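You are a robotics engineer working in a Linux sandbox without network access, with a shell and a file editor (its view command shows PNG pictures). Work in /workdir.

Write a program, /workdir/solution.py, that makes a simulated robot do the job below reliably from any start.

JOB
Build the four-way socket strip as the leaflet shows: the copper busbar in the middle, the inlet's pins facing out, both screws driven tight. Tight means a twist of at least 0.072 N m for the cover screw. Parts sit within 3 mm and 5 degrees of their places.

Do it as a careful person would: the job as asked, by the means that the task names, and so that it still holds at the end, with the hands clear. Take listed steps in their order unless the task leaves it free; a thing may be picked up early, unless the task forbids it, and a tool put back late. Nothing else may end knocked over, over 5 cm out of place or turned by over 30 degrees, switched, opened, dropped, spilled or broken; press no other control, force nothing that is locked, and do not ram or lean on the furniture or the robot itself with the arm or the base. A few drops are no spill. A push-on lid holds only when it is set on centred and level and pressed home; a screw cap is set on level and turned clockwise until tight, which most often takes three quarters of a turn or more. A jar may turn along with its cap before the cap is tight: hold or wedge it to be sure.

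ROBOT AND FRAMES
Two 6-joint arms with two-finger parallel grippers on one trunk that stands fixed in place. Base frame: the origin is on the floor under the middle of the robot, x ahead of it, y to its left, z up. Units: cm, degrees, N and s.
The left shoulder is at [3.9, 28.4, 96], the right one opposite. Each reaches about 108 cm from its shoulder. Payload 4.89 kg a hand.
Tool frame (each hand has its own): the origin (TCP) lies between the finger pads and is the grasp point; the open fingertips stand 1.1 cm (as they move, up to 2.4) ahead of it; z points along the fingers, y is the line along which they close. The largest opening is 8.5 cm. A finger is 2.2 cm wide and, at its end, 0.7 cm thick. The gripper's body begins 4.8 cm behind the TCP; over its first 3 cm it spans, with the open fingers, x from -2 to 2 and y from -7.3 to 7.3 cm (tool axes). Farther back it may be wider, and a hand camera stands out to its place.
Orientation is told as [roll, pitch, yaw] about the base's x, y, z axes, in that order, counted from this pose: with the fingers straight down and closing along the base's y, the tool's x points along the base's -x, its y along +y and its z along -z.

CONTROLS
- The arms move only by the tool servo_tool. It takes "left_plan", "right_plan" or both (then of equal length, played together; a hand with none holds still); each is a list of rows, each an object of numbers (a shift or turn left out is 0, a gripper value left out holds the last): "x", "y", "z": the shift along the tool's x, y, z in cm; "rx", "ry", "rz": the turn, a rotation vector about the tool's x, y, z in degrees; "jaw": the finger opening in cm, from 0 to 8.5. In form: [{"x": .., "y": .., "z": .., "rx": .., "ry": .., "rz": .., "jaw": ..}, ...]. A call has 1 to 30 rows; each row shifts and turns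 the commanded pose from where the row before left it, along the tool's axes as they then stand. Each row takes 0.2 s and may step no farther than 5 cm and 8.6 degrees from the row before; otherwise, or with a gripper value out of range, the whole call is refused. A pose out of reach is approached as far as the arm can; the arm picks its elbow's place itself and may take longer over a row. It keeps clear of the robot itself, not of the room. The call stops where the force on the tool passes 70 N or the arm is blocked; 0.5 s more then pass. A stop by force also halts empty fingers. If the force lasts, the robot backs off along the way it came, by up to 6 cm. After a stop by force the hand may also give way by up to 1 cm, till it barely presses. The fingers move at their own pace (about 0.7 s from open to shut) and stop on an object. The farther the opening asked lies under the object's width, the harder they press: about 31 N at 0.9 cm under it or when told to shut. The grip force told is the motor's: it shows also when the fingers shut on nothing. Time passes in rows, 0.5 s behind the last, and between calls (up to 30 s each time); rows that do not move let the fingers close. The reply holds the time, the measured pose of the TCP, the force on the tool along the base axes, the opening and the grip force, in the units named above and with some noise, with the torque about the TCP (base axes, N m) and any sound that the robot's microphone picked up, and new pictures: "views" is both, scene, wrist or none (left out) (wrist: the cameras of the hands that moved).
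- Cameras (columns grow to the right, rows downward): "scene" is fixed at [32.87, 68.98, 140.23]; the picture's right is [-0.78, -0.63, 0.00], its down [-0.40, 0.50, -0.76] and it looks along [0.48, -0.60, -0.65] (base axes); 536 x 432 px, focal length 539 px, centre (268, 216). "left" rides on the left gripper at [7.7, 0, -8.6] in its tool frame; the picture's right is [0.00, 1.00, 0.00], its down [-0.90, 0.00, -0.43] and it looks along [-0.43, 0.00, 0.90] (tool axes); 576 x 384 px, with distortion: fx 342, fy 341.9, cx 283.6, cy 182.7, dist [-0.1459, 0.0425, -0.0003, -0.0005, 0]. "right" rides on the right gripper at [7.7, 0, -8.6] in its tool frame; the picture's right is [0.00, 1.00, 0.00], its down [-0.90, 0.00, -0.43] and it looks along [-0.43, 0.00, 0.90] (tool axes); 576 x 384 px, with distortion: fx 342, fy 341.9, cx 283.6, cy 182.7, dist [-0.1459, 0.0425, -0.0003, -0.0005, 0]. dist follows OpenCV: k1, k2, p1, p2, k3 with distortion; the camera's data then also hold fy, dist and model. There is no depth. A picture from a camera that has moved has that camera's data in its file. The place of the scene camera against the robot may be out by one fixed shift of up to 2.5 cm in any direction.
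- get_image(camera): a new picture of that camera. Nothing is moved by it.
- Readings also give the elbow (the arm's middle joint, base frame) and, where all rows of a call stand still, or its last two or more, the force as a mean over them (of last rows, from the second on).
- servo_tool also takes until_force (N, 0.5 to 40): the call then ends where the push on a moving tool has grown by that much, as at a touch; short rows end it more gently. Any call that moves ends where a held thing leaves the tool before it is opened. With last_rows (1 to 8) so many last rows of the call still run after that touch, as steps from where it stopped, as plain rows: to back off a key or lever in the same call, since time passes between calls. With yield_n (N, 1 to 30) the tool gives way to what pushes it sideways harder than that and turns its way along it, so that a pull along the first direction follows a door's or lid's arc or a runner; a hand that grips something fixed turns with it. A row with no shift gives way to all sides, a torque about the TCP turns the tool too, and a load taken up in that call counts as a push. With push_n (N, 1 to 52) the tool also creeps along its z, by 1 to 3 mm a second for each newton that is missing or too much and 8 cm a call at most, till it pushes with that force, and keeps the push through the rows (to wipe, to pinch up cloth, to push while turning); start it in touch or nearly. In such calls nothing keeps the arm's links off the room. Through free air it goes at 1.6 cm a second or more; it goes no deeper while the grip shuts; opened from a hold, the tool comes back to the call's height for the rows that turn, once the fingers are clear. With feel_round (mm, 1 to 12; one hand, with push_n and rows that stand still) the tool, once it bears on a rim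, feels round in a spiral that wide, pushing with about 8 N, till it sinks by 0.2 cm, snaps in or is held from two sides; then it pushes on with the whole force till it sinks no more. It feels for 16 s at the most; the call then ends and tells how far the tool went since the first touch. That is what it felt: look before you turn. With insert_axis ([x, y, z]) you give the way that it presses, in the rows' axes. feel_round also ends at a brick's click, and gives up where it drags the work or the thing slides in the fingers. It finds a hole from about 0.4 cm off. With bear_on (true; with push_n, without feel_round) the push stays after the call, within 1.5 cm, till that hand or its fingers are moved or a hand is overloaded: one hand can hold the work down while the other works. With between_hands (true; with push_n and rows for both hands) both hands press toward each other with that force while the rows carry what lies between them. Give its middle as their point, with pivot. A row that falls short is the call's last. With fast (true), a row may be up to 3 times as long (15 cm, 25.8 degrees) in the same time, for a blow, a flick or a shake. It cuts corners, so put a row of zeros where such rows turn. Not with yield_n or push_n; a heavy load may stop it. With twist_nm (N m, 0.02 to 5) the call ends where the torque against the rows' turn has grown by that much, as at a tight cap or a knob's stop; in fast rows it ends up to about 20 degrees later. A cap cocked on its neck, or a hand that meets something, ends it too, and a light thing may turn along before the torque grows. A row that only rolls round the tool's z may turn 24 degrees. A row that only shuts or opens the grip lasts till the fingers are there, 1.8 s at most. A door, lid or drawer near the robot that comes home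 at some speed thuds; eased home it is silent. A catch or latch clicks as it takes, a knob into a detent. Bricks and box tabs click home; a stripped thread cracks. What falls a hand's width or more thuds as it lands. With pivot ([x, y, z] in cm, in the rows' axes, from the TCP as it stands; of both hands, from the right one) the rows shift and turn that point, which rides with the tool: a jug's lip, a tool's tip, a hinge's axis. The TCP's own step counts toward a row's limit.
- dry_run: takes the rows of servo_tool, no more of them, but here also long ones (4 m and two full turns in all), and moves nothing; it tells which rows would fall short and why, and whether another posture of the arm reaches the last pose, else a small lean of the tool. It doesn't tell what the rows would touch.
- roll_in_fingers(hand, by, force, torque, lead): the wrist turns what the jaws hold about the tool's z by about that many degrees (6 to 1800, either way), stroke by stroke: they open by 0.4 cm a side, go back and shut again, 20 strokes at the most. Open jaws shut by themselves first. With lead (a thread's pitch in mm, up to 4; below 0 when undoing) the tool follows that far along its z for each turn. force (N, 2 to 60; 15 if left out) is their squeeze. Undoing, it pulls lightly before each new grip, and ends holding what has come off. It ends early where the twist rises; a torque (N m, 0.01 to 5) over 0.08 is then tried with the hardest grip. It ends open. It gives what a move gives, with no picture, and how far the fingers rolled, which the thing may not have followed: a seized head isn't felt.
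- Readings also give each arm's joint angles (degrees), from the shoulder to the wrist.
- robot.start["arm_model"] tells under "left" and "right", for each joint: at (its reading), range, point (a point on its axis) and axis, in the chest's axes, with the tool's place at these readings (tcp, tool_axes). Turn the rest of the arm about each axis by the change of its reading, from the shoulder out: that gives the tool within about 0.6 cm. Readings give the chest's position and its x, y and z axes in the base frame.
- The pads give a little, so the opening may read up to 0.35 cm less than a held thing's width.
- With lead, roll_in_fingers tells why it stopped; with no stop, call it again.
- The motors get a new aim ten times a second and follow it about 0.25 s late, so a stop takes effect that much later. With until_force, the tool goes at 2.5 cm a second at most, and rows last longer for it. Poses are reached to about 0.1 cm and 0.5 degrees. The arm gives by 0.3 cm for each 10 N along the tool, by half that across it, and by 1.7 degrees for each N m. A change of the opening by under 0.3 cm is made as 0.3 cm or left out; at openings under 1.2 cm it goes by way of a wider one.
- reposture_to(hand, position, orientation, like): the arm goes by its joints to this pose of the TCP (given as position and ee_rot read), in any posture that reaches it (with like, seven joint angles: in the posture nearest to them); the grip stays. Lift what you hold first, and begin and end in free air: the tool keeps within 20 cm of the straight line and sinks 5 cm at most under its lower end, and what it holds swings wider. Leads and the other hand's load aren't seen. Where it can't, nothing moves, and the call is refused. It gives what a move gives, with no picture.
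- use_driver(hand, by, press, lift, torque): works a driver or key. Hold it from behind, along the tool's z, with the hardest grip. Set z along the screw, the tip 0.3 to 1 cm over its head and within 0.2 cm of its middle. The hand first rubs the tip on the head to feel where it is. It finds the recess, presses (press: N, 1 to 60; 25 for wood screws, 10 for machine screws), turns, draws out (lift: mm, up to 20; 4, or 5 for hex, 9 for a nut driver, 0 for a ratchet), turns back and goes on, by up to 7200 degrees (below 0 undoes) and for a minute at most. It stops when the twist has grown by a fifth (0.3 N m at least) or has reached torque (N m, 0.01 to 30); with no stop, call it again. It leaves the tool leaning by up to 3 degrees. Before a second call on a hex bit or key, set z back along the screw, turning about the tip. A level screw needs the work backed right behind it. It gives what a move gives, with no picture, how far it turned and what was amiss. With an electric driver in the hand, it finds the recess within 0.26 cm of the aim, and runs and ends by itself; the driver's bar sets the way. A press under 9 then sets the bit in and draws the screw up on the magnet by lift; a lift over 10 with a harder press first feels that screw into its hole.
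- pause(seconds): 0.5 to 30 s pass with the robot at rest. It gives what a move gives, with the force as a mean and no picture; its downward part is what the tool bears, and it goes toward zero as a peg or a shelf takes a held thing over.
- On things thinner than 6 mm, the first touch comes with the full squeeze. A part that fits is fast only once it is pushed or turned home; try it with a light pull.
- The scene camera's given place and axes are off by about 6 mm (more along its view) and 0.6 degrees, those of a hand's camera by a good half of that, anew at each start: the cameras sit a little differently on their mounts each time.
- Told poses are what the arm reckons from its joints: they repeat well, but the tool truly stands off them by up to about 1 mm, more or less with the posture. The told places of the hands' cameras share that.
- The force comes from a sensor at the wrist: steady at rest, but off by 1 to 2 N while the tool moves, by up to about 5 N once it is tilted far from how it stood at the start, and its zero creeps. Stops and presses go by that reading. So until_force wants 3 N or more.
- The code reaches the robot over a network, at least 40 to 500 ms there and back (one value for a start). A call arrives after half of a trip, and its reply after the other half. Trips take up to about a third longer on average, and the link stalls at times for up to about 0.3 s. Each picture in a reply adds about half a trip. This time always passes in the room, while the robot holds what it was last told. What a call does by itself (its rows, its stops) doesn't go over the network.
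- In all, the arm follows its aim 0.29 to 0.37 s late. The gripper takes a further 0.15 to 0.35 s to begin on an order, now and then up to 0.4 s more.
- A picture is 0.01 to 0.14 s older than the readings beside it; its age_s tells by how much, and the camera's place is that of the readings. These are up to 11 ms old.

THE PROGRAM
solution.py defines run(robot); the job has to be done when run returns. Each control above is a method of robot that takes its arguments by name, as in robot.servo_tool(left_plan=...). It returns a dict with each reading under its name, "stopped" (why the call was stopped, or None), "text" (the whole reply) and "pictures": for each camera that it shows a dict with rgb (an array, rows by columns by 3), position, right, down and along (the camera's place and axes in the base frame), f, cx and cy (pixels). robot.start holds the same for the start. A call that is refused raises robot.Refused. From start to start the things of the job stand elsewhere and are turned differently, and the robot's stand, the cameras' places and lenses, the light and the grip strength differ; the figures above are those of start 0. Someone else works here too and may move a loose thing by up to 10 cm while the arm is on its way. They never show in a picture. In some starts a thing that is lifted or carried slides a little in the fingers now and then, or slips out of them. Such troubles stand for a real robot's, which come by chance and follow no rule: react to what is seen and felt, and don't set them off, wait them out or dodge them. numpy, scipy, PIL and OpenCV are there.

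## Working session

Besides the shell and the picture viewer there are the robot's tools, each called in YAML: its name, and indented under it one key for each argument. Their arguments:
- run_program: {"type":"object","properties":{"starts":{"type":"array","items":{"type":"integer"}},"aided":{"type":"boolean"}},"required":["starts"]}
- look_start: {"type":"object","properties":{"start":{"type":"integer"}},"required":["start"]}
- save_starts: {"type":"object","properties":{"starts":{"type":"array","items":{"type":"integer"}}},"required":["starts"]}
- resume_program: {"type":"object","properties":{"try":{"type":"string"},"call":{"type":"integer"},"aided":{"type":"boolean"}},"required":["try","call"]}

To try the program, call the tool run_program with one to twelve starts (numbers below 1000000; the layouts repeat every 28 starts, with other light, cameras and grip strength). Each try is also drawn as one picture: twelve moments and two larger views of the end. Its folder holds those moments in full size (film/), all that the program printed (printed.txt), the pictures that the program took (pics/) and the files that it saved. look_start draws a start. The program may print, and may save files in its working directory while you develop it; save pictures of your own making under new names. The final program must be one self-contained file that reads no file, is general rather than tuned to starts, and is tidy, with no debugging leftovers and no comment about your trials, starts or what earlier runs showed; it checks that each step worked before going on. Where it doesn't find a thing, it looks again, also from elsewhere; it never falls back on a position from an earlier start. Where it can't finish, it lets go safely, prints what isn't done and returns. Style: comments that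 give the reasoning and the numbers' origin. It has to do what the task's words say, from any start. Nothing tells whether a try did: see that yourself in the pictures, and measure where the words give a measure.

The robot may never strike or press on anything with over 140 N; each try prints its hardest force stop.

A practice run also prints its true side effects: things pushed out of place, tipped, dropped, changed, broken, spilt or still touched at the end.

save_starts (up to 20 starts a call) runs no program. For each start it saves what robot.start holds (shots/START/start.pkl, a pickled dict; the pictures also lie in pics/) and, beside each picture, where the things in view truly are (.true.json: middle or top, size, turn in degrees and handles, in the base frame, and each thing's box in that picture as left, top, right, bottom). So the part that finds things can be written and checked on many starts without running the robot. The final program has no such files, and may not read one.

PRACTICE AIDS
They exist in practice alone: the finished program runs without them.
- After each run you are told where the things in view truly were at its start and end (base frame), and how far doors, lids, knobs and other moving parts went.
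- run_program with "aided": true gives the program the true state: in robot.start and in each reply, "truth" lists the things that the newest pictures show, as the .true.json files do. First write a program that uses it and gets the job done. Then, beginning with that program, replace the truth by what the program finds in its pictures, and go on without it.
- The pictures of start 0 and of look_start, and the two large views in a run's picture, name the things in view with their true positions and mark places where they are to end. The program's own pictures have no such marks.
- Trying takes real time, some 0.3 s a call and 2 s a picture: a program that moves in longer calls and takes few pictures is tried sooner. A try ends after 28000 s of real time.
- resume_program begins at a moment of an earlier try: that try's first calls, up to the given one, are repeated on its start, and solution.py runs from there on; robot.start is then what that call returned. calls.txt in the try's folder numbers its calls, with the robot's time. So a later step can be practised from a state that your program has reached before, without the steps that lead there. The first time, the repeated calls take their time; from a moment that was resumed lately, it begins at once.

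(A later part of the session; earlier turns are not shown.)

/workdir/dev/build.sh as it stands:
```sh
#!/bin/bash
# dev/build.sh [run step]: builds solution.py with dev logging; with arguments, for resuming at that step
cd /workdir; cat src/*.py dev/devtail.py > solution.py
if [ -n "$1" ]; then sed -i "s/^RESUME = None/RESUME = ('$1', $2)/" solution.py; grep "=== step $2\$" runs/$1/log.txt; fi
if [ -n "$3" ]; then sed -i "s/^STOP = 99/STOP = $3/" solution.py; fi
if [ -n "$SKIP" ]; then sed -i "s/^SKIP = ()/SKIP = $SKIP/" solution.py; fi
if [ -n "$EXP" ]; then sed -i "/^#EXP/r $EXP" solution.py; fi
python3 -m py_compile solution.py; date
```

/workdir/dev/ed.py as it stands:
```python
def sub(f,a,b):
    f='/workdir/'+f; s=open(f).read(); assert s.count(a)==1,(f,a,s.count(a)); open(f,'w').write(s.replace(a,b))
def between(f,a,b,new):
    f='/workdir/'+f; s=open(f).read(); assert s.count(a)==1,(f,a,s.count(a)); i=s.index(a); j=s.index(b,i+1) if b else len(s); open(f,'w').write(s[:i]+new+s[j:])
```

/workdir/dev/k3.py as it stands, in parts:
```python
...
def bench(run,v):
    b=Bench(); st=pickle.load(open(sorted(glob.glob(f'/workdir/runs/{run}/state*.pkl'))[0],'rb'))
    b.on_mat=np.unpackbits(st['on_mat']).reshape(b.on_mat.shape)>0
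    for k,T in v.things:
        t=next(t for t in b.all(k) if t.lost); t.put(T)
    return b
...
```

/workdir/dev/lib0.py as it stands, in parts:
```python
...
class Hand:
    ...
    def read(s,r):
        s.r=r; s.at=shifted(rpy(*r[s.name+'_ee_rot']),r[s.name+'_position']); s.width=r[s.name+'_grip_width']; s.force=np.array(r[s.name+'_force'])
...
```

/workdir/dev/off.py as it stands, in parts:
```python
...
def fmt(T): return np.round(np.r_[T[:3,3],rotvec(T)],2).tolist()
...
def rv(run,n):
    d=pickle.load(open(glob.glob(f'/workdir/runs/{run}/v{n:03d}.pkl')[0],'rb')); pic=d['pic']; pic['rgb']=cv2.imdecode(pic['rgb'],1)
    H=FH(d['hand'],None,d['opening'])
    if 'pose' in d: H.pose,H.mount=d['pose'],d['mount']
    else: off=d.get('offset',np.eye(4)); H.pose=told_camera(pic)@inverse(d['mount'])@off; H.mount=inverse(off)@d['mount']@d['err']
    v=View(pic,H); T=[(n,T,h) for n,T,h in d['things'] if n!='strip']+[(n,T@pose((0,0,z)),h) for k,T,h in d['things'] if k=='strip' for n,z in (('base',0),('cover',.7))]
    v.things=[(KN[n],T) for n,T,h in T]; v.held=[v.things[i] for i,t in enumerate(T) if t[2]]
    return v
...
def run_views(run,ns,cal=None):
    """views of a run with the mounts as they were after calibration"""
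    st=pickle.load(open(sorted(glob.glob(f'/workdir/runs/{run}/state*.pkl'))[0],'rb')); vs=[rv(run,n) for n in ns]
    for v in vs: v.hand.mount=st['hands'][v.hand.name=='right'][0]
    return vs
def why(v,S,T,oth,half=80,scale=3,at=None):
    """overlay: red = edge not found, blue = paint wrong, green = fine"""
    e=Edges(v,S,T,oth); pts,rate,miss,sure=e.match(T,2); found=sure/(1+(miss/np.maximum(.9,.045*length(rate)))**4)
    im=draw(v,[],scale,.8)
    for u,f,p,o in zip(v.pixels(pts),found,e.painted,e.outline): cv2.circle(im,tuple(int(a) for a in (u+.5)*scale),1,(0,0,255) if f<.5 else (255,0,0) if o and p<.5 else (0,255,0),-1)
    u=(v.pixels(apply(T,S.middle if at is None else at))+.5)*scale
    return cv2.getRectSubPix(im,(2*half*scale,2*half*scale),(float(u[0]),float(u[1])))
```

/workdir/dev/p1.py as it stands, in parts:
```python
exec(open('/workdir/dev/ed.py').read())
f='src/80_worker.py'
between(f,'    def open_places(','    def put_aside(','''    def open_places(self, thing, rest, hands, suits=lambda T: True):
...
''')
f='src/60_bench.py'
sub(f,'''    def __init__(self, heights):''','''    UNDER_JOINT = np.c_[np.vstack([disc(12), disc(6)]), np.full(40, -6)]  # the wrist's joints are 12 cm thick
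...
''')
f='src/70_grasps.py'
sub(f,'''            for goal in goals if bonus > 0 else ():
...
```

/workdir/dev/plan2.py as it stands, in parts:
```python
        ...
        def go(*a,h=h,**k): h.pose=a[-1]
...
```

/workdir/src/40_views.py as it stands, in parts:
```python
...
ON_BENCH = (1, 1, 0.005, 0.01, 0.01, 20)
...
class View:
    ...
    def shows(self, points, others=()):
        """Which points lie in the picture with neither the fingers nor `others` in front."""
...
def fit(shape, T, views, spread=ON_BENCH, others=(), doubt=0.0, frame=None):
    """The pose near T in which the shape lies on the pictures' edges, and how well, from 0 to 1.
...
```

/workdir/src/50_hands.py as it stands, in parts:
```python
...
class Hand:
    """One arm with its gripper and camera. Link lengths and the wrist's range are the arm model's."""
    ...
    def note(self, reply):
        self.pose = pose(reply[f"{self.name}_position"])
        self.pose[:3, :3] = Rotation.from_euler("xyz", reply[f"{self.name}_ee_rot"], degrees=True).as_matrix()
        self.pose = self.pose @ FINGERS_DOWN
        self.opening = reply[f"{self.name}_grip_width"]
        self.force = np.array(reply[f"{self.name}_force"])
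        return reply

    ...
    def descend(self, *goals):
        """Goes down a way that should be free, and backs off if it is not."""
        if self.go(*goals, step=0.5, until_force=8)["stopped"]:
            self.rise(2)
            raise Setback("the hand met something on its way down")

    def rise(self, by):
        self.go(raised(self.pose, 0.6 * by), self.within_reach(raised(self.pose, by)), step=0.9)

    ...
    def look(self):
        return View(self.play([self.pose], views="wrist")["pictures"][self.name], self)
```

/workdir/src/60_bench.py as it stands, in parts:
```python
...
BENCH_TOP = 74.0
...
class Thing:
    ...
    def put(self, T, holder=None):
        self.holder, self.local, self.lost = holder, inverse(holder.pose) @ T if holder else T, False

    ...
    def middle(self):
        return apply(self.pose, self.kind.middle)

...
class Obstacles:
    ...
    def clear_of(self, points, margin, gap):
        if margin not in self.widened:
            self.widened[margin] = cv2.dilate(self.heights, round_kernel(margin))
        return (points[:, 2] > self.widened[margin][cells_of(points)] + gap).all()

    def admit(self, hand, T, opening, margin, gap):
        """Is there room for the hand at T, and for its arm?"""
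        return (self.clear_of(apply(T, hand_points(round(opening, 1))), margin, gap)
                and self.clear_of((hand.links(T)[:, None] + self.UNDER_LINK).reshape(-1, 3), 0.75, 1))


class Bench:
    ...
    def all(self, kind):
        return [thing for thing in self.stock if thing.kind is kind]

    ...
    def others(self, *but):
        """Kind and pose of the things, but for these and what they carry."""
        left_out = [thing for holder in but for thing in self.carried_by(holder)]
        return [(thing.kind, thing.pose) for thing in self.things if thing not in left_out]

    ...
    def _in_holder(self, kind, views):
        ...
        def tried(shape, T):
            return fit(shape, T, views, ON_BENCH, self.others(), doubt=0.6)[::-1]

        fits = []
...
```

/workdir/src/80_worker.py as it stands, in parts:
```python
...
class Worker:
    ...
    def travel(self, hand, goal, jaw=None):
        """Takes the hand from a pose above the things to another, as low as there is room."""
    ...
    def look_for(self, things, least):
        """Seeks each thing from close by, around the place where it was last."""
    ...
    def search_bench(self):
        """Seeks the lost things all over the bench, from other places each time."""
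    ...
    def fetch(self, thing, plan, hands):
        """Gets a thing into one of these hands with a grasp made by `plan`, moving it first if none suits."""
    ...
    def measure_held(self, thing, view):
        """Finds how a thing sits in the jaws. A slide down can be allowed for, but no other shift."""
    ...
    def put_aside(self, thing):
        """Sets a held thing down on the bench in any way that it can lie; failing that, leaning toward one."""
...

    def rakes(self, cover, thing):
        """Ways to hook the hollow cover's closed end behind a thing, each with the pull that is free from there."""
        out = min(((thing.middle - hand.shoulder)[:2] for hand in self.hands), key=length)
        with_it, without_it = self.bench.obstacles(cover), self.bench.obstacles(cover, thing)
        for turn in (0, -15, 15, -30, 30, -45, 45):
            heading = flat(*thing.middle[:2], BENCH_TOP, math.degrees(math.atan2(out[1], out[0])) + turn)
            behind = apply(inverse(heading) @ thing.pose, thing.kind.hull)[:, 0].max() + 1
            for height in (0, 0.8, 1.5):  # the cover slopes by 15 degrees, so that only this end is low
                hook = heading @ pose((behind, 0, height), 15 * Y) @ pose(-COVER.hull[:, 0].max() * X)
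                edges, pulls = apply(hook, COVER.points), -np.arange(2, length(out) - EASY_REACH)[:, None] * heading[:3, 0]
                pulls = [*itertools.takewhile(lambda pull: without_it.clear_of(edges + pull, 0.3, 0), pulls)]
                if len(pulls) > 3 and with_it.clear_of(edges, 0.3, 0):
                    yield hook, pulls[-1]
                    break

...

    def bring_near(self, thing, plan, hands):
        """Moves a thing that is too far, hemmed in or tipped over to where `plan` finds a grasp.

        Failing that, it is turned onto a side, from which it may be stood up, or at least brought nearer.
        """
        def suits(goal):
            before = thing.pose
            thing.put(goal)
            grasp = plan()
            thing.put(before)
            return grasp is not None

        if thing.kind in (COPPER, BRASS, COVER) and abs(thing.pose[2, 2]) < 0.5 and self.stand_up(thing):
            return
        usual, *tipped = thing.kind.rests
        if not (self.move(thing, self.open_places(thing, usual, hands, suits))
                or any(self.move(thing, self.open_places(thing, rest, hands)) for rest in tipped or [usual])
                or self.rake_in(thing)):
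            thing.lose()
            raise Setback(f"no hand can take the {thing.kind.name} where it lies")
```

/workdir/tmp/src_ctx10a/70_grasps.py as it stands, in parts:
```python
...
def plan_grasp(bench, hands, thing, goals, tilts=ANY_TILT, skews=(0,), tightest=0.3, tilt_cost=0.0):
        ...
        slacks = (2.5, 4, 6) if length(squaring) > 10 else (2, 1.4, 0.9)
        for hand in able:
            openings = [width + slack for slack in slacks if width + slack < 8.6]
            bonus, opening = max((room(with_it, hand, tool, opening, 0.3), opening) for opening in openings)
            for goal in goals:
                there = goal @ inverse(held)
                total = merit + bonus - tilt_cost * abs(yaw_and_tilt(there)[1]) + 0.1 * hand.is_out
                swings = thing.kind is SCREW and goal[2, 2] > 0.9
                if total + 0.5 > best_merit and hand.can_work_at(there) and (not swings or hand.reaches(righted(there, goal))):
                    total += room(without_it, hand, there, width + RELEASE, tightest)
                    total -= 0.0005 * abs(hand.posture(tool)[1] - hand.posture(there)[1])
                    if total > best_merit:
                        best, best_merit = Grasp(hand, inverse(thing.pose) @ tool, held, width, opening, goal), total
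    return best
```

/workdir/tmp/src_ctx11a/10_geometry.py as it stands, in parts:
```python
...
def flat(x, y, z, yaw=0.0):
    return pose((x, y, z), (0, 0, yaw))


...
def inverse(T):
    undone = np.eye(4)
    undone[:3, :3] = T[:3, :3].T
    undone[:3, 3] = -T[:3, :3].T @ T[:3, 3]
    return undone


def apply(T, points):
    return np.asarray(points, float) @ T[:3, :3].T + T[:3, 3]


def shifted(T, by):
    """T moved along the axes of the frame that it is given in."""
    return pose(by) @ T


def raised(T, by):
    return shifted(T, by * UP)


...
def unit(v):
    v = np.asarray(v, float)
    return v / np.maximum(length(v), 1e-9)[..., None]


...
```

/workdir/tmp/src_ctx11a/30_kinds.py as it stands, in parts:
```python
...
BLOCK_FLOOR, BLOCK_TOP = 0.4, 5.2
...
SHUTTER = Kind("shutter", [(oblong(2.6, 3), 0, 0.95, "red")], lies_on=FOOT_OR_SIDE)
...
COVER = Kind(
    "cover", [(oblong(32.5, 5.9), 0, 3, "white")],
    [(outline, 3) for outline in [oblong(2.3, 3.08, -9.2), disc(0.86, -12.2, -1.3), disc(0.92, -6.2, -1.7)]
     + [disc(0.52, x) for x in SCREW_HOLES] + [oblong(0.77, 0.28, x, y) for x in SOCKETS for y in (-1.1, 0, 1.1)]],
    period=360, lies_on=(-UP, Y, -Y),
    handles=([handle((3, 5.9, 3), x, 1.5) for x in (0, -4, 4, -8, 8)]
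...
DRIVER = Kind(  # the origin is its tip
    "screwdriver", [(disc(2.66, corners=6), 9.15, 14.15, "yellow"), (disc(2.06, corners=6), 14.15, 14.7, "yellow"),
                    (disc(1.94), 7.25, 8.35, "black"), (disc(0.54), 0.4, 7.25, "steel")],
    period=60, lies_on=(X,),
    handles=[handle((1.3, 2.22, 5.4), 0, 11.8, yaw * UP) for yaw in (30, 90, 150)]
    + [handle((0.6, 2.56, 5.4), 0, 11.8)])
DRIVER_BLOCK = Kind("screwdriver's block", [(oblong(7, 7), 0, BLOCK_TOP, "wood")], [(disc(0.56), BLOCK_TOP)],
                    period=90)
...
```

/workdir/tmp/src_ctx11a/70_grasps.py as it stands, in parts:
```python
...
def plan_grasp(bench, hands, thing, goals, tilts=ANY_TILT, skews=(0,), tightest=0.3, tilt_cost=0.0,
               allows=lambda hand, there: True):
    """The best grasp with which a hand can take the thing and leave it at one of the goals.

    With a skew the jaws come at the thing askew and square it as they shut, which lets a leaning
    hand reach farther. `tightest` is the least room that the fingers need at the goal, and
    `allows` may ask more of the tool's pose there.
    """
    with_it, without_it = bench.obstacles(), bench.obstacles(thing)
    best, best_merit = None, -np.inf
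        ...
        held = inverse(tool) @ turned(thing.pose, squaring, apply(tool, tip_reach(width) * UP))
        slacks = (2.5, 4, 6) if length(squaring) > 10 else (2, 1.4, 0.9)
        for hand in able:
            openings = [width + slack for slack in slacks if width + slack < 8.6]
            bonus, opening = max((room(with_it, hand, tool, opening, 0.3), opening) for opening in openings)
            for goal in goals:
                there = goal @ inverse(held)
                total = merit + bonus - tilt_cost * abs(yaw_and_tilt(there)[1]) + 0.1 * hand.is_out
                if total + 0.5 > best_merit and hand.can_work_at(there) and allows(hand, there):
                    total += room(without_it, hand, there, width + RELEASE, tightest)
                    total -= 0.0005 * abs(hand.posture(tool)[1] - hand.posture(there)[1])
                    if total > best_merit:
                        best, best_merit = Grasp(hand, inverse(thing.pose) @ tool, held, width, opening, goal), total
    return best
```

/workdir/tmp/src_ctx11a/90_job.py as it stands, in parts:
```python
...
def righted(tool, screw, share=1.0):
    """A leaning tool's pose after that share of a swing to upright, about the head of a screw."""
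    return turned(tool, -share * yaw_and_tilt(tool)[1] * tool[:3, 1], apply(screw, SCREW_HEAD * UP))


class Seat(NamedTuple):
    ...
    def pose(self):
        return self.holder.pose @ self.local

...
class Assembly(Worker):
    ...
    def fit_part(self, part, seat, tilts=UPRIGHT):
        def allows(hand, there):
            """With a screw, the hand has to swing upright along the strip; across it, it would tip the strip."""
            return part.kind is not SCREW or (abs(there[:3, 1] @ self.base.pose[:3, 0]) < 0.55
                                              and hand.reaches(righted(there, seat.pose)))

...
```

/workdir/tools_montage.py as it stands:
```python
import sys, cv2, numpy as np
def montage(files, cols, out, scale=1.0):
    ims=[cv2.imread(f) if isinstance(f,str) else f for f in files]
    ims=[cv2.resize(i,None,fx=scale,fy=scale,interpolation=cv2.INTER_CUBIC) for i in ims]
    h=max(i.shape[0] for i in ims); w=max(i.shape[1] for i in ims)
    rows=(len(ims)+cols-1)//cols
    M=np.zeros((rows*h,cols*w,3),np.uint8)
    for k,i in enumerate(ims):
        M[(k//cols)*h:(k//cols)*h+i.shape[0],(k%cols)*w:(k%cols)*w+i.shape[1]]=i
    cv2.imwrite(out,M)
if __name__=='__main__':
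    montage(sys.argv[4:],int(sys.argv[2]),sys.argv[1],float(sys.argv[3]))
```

```bash
cd /workdir && export OMP_NUM_THREADS=1 OPENBLAS_NUM_THREADS=1 && cat tmp/k12b.txt | tail -n +14 | cut -c1-200; python3 - <<'E'
exec(open('/workdir/dev/ed.py').read())
between('src/80_worker.py','    def rakes(self, cover, thing):','    def bring_near(','''    def hooks(self, cover, thing, pull):
        """Poses of the hollow cover with its closed end behind a thing, from which it can be pulled that far."""
        out = min(((thing.middle - hand.shoulder)[:2] for hand in self.hands), key=length)
        with_it, without_it = self.bench.obstacles(cover), self.bench.obstacles(cover, thing)
        for turn in (0, -15, 15, -30, 30, -45, 45):
            heading = flat(*thing.middle[:2], BENCH_TOP, math.degrees(math.atan2(out[1], out[0])) + turn)
            behind = apply(inverse(heading) @ thing.pose, thing.kind.hull)[:, 0].max() + 1
            for height in (0, 0.8, 1.5):  # the cover slopes by 15 degrees, so that only this end is low
                hook = heading @ pose((behind, 0, height), 15 * Y) @ pose(-COVER.hull[:, 0].max() * X)
                edges = apply(hook, COVER.points)
                if with_it.clear_of(edges, 0.3, 0) and all(without_it.clear_of(edges - way * heading[:3, 0], 0.3, 0)
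                                                           for way in range(pull + 1)):
                    yield hook
                    break

    def rake_in(self, thing):
        """Draws a thing that is out of reach nearer with the cover; tells whether there is a way to."""
        def back(hook):
            return -unit(hook[:3, 0] * (1, 1, 0))

        def allows(hand, there, hook):
            return all(obstacles.admit(hand, shifted(there, way * back(hook)), 6, 0.3, 1) for way in range(pull, 0, -4))

        cover = self.bench.all(COVER)[0]
        pull = next((pull for pull in (14, 10, 6) if [*self.hooks(cover, thing, pull)]), 0)
        if cover.holder or thing is cover or not pull:
            return False
        hooks, obstacles = [*self.hooks(cover, thing, pull)], self.bench.obstacles(cover, thing)
        hand, *_, hook = self.fetch(cover, lambda: plan_grasp(self.bench, self.hands, cover, hooks, allows=allows), self.hands)
        self.travel(hand, shifted(hook @ inverse(cover.local), 7 * UP + 3 * back(hook)))
        self.measure_held(cover, hand.look())
        hooked = hook @ inverse(cover.local)
        hand.descend(raised(hooked, 4.5), hooked)
        self.note("hooked", inverse(hooked) @ hand.pose, hand.force, pull)  # DEV
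        hand.go(shifted(hooked, pull * back(hook)), step=0.8)
        thing.put(shifted(thing.pose, pull * back(hook)))
        hand.rise(7)
        self.put_aside(cover)
        self.look_for([thing], 0.3)
        self.search_bench()
        return True

''')
sub('src/70_grasps.py','allows=lambda hand, there: True','allows=lambda hand, there, goal: True')
sub('src/70_grasps.py','and allows(hand, there):','and allows(hand, there, goal):')
sub('src/90_job.py','def allows(hand, there):','def allows(hand, there, goal):')
sub('src/90_job.py','righted(there, seat.pose)','righted(there, goal)')
E
(timeout 560 python3 dev/plan2.py 26 0 > tmp/p1.txt 2>&1 &) ; timeout 560 python3 dev/plan2.py 27 16 10 5 2 22 > tmp/p2.txt 2>&1; sleep 5; cat tmp/p1.txt tmp/p2.txt | cut -c1-200
```

```text
051_start56 64s [] [] weakest insert 0.42 driver [np.float64(0.54)]
051_start73 61s [] [] weakest screw 0.46 driver [np.float64(0.5)]
051_start81 88s [] [] weakest screw block 0.33 driver [np.float64(0.52)]
26 0 shutter r112 143s (cor:l-42>50) (cor:r-42>33) RAKETrue shu:r-20@0.8
26 -35 shutter r108 106s (cor:l-42>50) (cor:r-42>40) RAKETrue shu:r-20@0.8
26 35 shutter r103 113s (cor:l-42>50) (cor:r-42>36) RAKETrue shu:r-20@0.9
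0 0 shutter r110 3s RAKEFalse !!no hand can take the shutter where it lies
0 -35 shutter r109 4s (cor:r-35>22) RAKETrue shu:r-10@0.6
0 35 shutter r103 2s (shr:r-47s60>41) shu:l0@0.4
27 0 shutter r110 115s (cor:r15>14) (cor:r-35>41) RAKETrue
27 -35 shutter r109 45s (cor:r-15>14) (cor:r-35>33) RAKETrue
27 35 shutter r103 2s (shr:r-35>42)
16 0 insert r110 29s (cor:r-15>11) (cor:l-35>24) RAKETrue
16 -35 insert r103 2s (int:l-35s30>44)
16 35 insert r109 30s (cor:r-15>11) (cor:l-35>22) RAKETrue
10 0 insert r109 6s (cor:l-35>17) RAKETrue
10 -35 insert r107 3s (int:l55s30>41)
10 35 insert r107 3s (int:l55s45>50)
5 0 pilot lens r109 208s (cor:r0>28) (cor:r-35>24) RAKETrue
```

```bash
cd /workdir && cat > dev/e21.py <<'E'
_ld=_load
def _load(w,f):
    _ld(w,f)
    r=w.robot.pause(seconds=.5)
    for h in w.hands: h.note(r)
    w.hands[1].rise(6)
    far=max(w.bench.all(SHUTTER),key=lambda t:t.middle[0]); w.look_for([far],.4)
E
EXP=dev/e21.py dev/build.sh 051_start39 8 9; sed -n 218,232p runs/051_start39/calls.txt | cut -c1-120
```

```text
601s c221 p62 === step 8
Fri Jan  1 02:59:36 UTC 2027
218 594.5 s servo_tool
219 595.4 s servo_tool
220 600.3 s servo_tool
221 601.2 s servo_tool
222 609.6 s servo_tool
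223 614.3 s servo_tool
224 615.2 s servo_tool
225 616.6 s servo_tool
226 618.9 s servo_tool
227 621.0 s servo_tool
228 622.5 s servo_tool
229 624.6 s servo_tool
230 626.9 s servo_tool
231 627.8 s servo_tool
232 630.6 s servo_tool
```

resume_program:
  try: "051_start39"
  call: 227
  aided: true

```text
start 39: the program ran to its end; ended at 784 s after 61 calls; force stops 0; side effects: none; picture: runs/057_start39/film.png
truly, at the start (base frame, cm): strip base middle [75.3, -7.5, 75.7], turned -91.0 degrees; brass busbar middle [60.6, 18.8, 74.8], turned 81.0 degrees; copper busbar middle [75.5, 31.5, 74.8], turned -92.0 degrees; brass busbar middle [70.1, 21.5, 75.2], turned -84.0 degrees; socket insert middle [82.3, 46.8, 75.1], turned 103.0 degrees; safety shutter middle [60.2, 4.0, 74.5], turned 125.0 degrees; socket insert middle [80.2, 14.5, 75.1], turned 99.0 degrees; safety shutter middle [64.0, -52.7, 74.5], turned -169.0 degrees; socket insert middle [83.8, 33.2, 75.1], turned -1.0 degrees; safety shutter middle [106.8, -24.7, 74.5], turned -162.0 degrees; socket insert middle [66.8, 1.1, 75.1], turned -29.0 degrees; safety shutter middle [73.3, -31.8, 74.5], turned -117.0 degrees; power inlet middle [62.9, -16.6, 75.2], turned 168.0 degrees; overload cutout middle [59.8, -34.9, 75.8], turned 124.0 degrees; surge block middle [80.6, -40.3, 75.1], turned 170.0 degrees; rocker unit middle [65.5, -42.5, 75.9], turned 142.0 degrees
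truly, at the end (base frame, cm): strip base middle [75.3, -7.5, 75.7], turned -91.0 degrees; brass busbar middle [76.6, -12.3, 75.2], turned 89.0 degrees; copper busbar middle [75.2, -12.3, 75.2], turned -90.0 degrees; brass busbar middle [73.9, -12.3, 75.2], turned -91.0 degrees; socket insert middle [75.3, -5.7, 75.5], turned 89.0 degrees; safety shutter middle [60.2, 4.0, 74.5], turned 125.0 degrees; socket insert middle [75.2, -10.1, 75.5], turned 89.0 degrees; safety shutter middle [64.0, -52.7, 74.5], turned -169.0 degrees; socket insert middle [75.2, -14.5, 75.5], turned -90.0 degrees; safety shutter middle [75.2, -5.6, 76.9], turned -91.0 degrees; socket insert middle [75.2, -18.9, 75.5], turned -90.0 degrees; safety shutter middle [73.3, -31.8, 74.5], turned -117.0 degrees; power inlet middle [62.9, -16.6, 75.2], turned 168.0 degrees; overload cutout middle [59.8, -34.9, 75.8], turned 124.0 degrees; surge block middle [80.6, -40.3, 75.1], turned 170.0 degrees; rocker unit middle [65.5, -42.5, 75.9], turned 142.0 degrees
end 784.5 282 76
```

```bash
cd /workdir && grep -v TRUTH runs/057_start39/log.txt | cut -c1-200
```

```text
639s c229 p65 looked for shutter 0.40 ('0.75', '[112.88 -25.75 74.00 | 0.0 -0.0 9.4]') []
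639s c229 p65 === step 8
639s c229 p65 plan shutter None
639s c229 p65 plan cover right tool[-0.2, 0.0, 2.45] open 7.9 goal[100.1, -27.7, 80.6] yt[9.0, -10.0]
649s c231 p66 confirm cover 0.99 [-0.10 -0.03 -0.00 | 0.0 0.0 -0.1] 0.99 0.99
657s c235 p66 gripped cover 5.87 5.90 [-0.02 -0.04 0.01 | -0.3 0.0 -0.3]
668s c239 p67 held cover 0.90 [-0.01 0.01 0.12 | -0.0 -0.0 -0.2]
674s c240 p67 hooked [0.04 0.02 -0.00 | 0.1 0.1 0.1] [0.0, -0.2, -1.0] 14
692s c245 p67 set down -0.05
714s c253 p70 looked for shutter 0.30 ('0.64', '[99.85 -27.69 74.00 | -0.0 -0.0 8.5]') []
714s c253 p70 plan shutter right tool[-0.17, -0.0, 2.92] open 5.0 goal[75.4, -6.0, 79.3] yt[89.0, -10.0]
721s c255 p71 confirm shutter 0.76 [0.00 0.01 -0.00 | -0.0 -0.0 -0.2] 0.76 0.76
729s c259 p71 gripped shutter 2.99 3.00 [0.05 0.02 -0.05 | 0.1 -0.0 0.1]
736s c262 p72 held shutter 0.96 [0.00 0.01 0.01 | 0.0 0.0 0.0]
736s c262 p72 confirm base 0.64 [-0.01 -0.07 0.00 | -0.0 0.0 -0.1] 0.64 0.63
740s c265 p73 held shutter 0.97 [0.01 0.00 0.00 | 0.0 0.0 -0.0]
740s c265 p73 confirm base 0.67 [-0.02 -0.01 0.00 | 0.0 0.0 -0.0] 0.67 0.67
750s c270 p73 settled [-0.02 -0.01 -0.05 | 0.2 -0.2 -0.2]
755s c271 p73 touch gap -0.03 [-0.02 0.01 0.03 | -0.1 0.1 -0.2] [-0.4, 0.4, 1.4]
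775s c279 p76 confirm base 0.64 [-0.01 0.05 -0.00 | 0.0 -0.0 0.1] 0.64 0.64
775s c279 p76 inspect shutter 0.80 [0.04 0.04 -0.01 | -0.5 -0.3 -0.4] True 0.80 0.80
```

View /workdir/runs/057_start39/film.png

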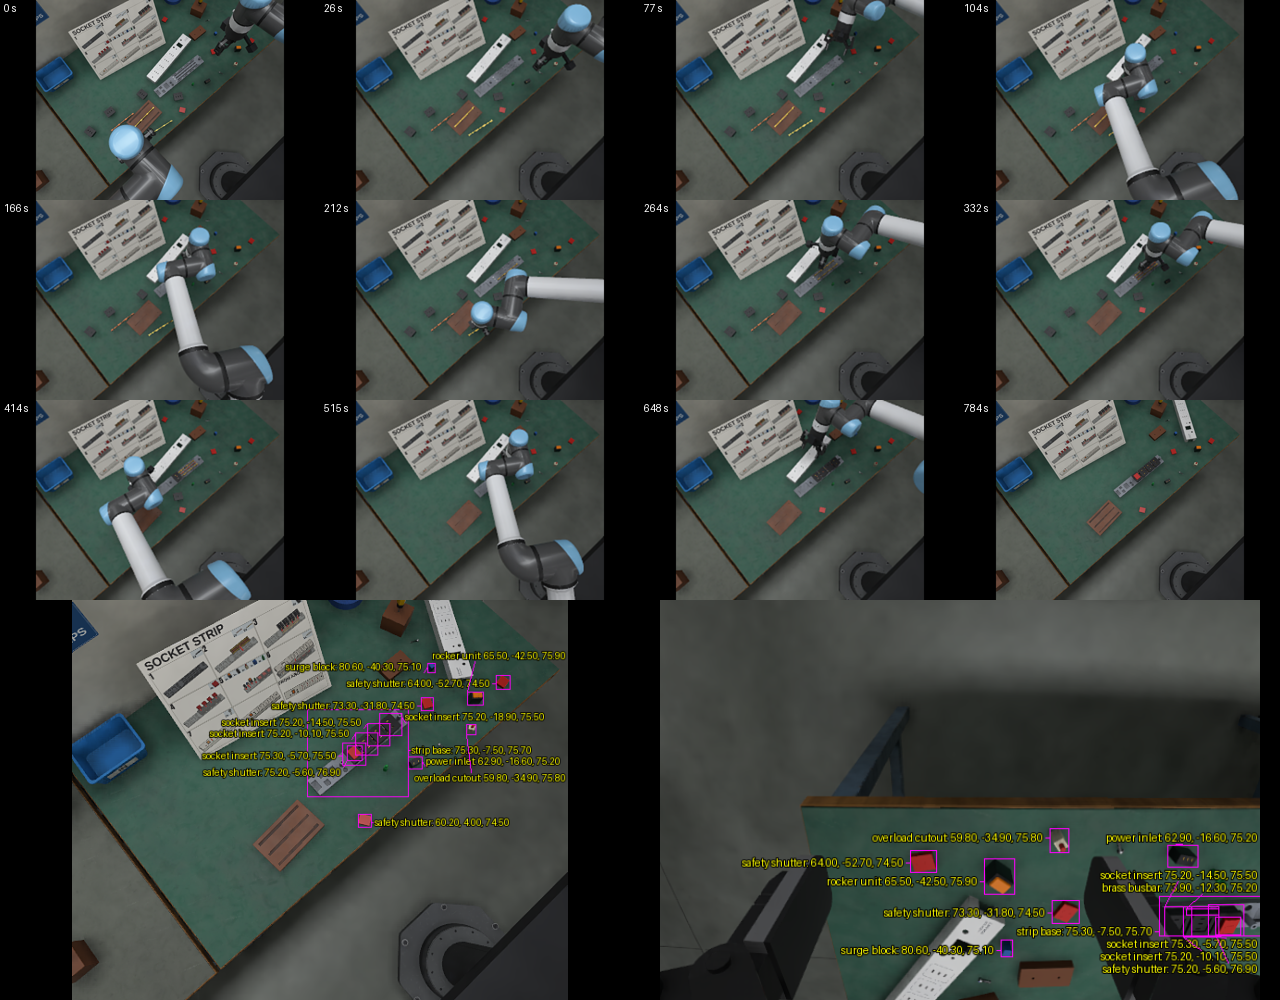

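```bash
cd /workdir && export OMP_NUM_THREADS=1 OPENBLAS_NUM_THREADS=1 && cat > dev/k11.py <<'E'
exec(open('/workdir/dev/off.py').read())
ims=[]
for r in ('051_start54','041_start82'):
    vs=run_views(r,range(1,21)); v=rv(r,21); blk=[T for k,T in v.things if k is DRIVER_BLOCK][0]; oth=[t for t in v.things if t[0] is not DRIVER]
    for y in (0,20,40):
        for d in (0,.6):
            T,q=fit(DRIVER,blk@flat(0,0,BLOCK_FLOOR,y),vs,ON_BENCH,oth,d); print(y,d,round(q,2),fmt(inverse(blk)@T))
    ims+=[why(w,DRIVER,T,oth,65,3,at=(0,0,10)) for w in vs if w.shows(apply(T,[[0,0,12]]))[0]][:2]
cv2.imwrite('/workdir/tmp/a.png',np.hstack(ims[:4]))
E
python3 dev/k11.py
```

```text
0 0 0.23 [0.01, 0.0, 0.4, 0.0, 0.0, 11.51]
0 0.6 0.23 [0.01, 0.0, 0.4, 0.0, 0.0, 10.04]
20 0 0.45 [0.03, -0.02, 0.4, 0.0, 0.0, 30.23]
20 0.6 0.26 [0.02, -0.01, 0.4, 0.0, 0.0, 16.53]
40 0 0.45 [0.03, -0.02, 0.4, 0.0, 0.0, 30.5]
40 0.6 0.22 [-0.03, 0.0, 0.4, -0.0, -0.0, 61.29]
0 0 0.42 [-0.03, 0.05, 0.4, 0.0, -0.0, -0.57]
0 0.6 0.37 [-0.05, 0.06, 0.4, 0.0, -0.0, -3.38]
20 0 0.29 [-0.01, 0.03, 0.4, -0.0, -0.0, 13.06]
20 0.6 0.41 [-0.03, 0.04, 0.4, 0.0, -0.0, 58.95]
40 0 0.38 [-0.03, 0.05, 0.4, 0.0, -0.0, 57.28]
40 0.6 0.3 [-0.05, 0.09, 0.4, 0.0, -0.0, 50.25]
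```

View /workdir/tmp/a.png

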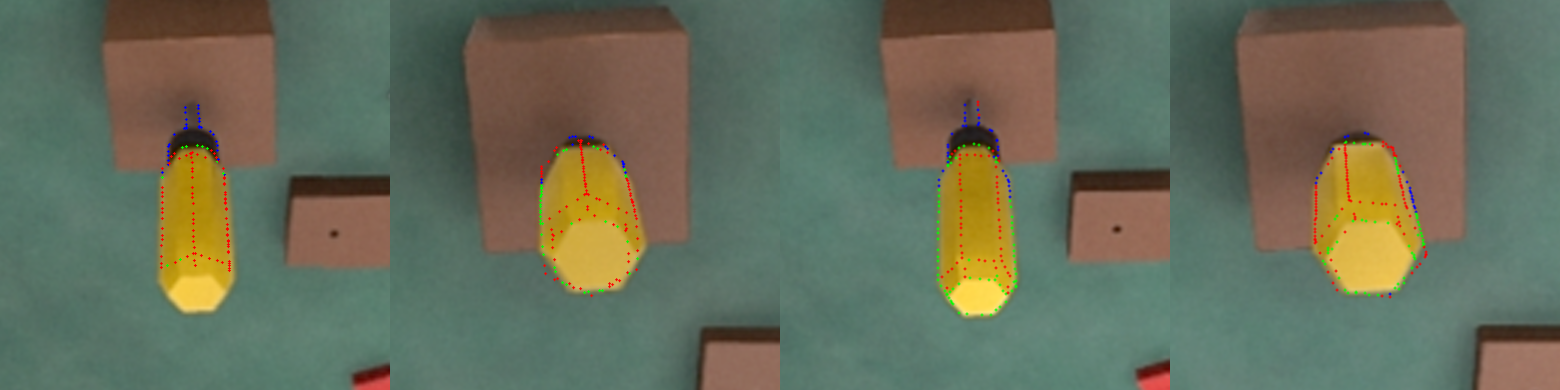

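```bash
cd /workdir && python3 - <<'E'
exec(open('/workdir/dev/ed.py').read())
sub('src/60_bench.py','''            return fit(shape, T, views, ON_BENCH, self.others(), doubt=0.6)[::-1]
''','''            return max((fit(shape, T, views, ON_BENCH, self.others(), doubt)[::-1] for doubt in (0, 0.6)),
                       key=lambda found: found[0])
''')
E
cp -r src tmp/src_ctx12a; dev/build.sh
```

```text
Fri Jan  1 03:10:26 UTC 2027
```

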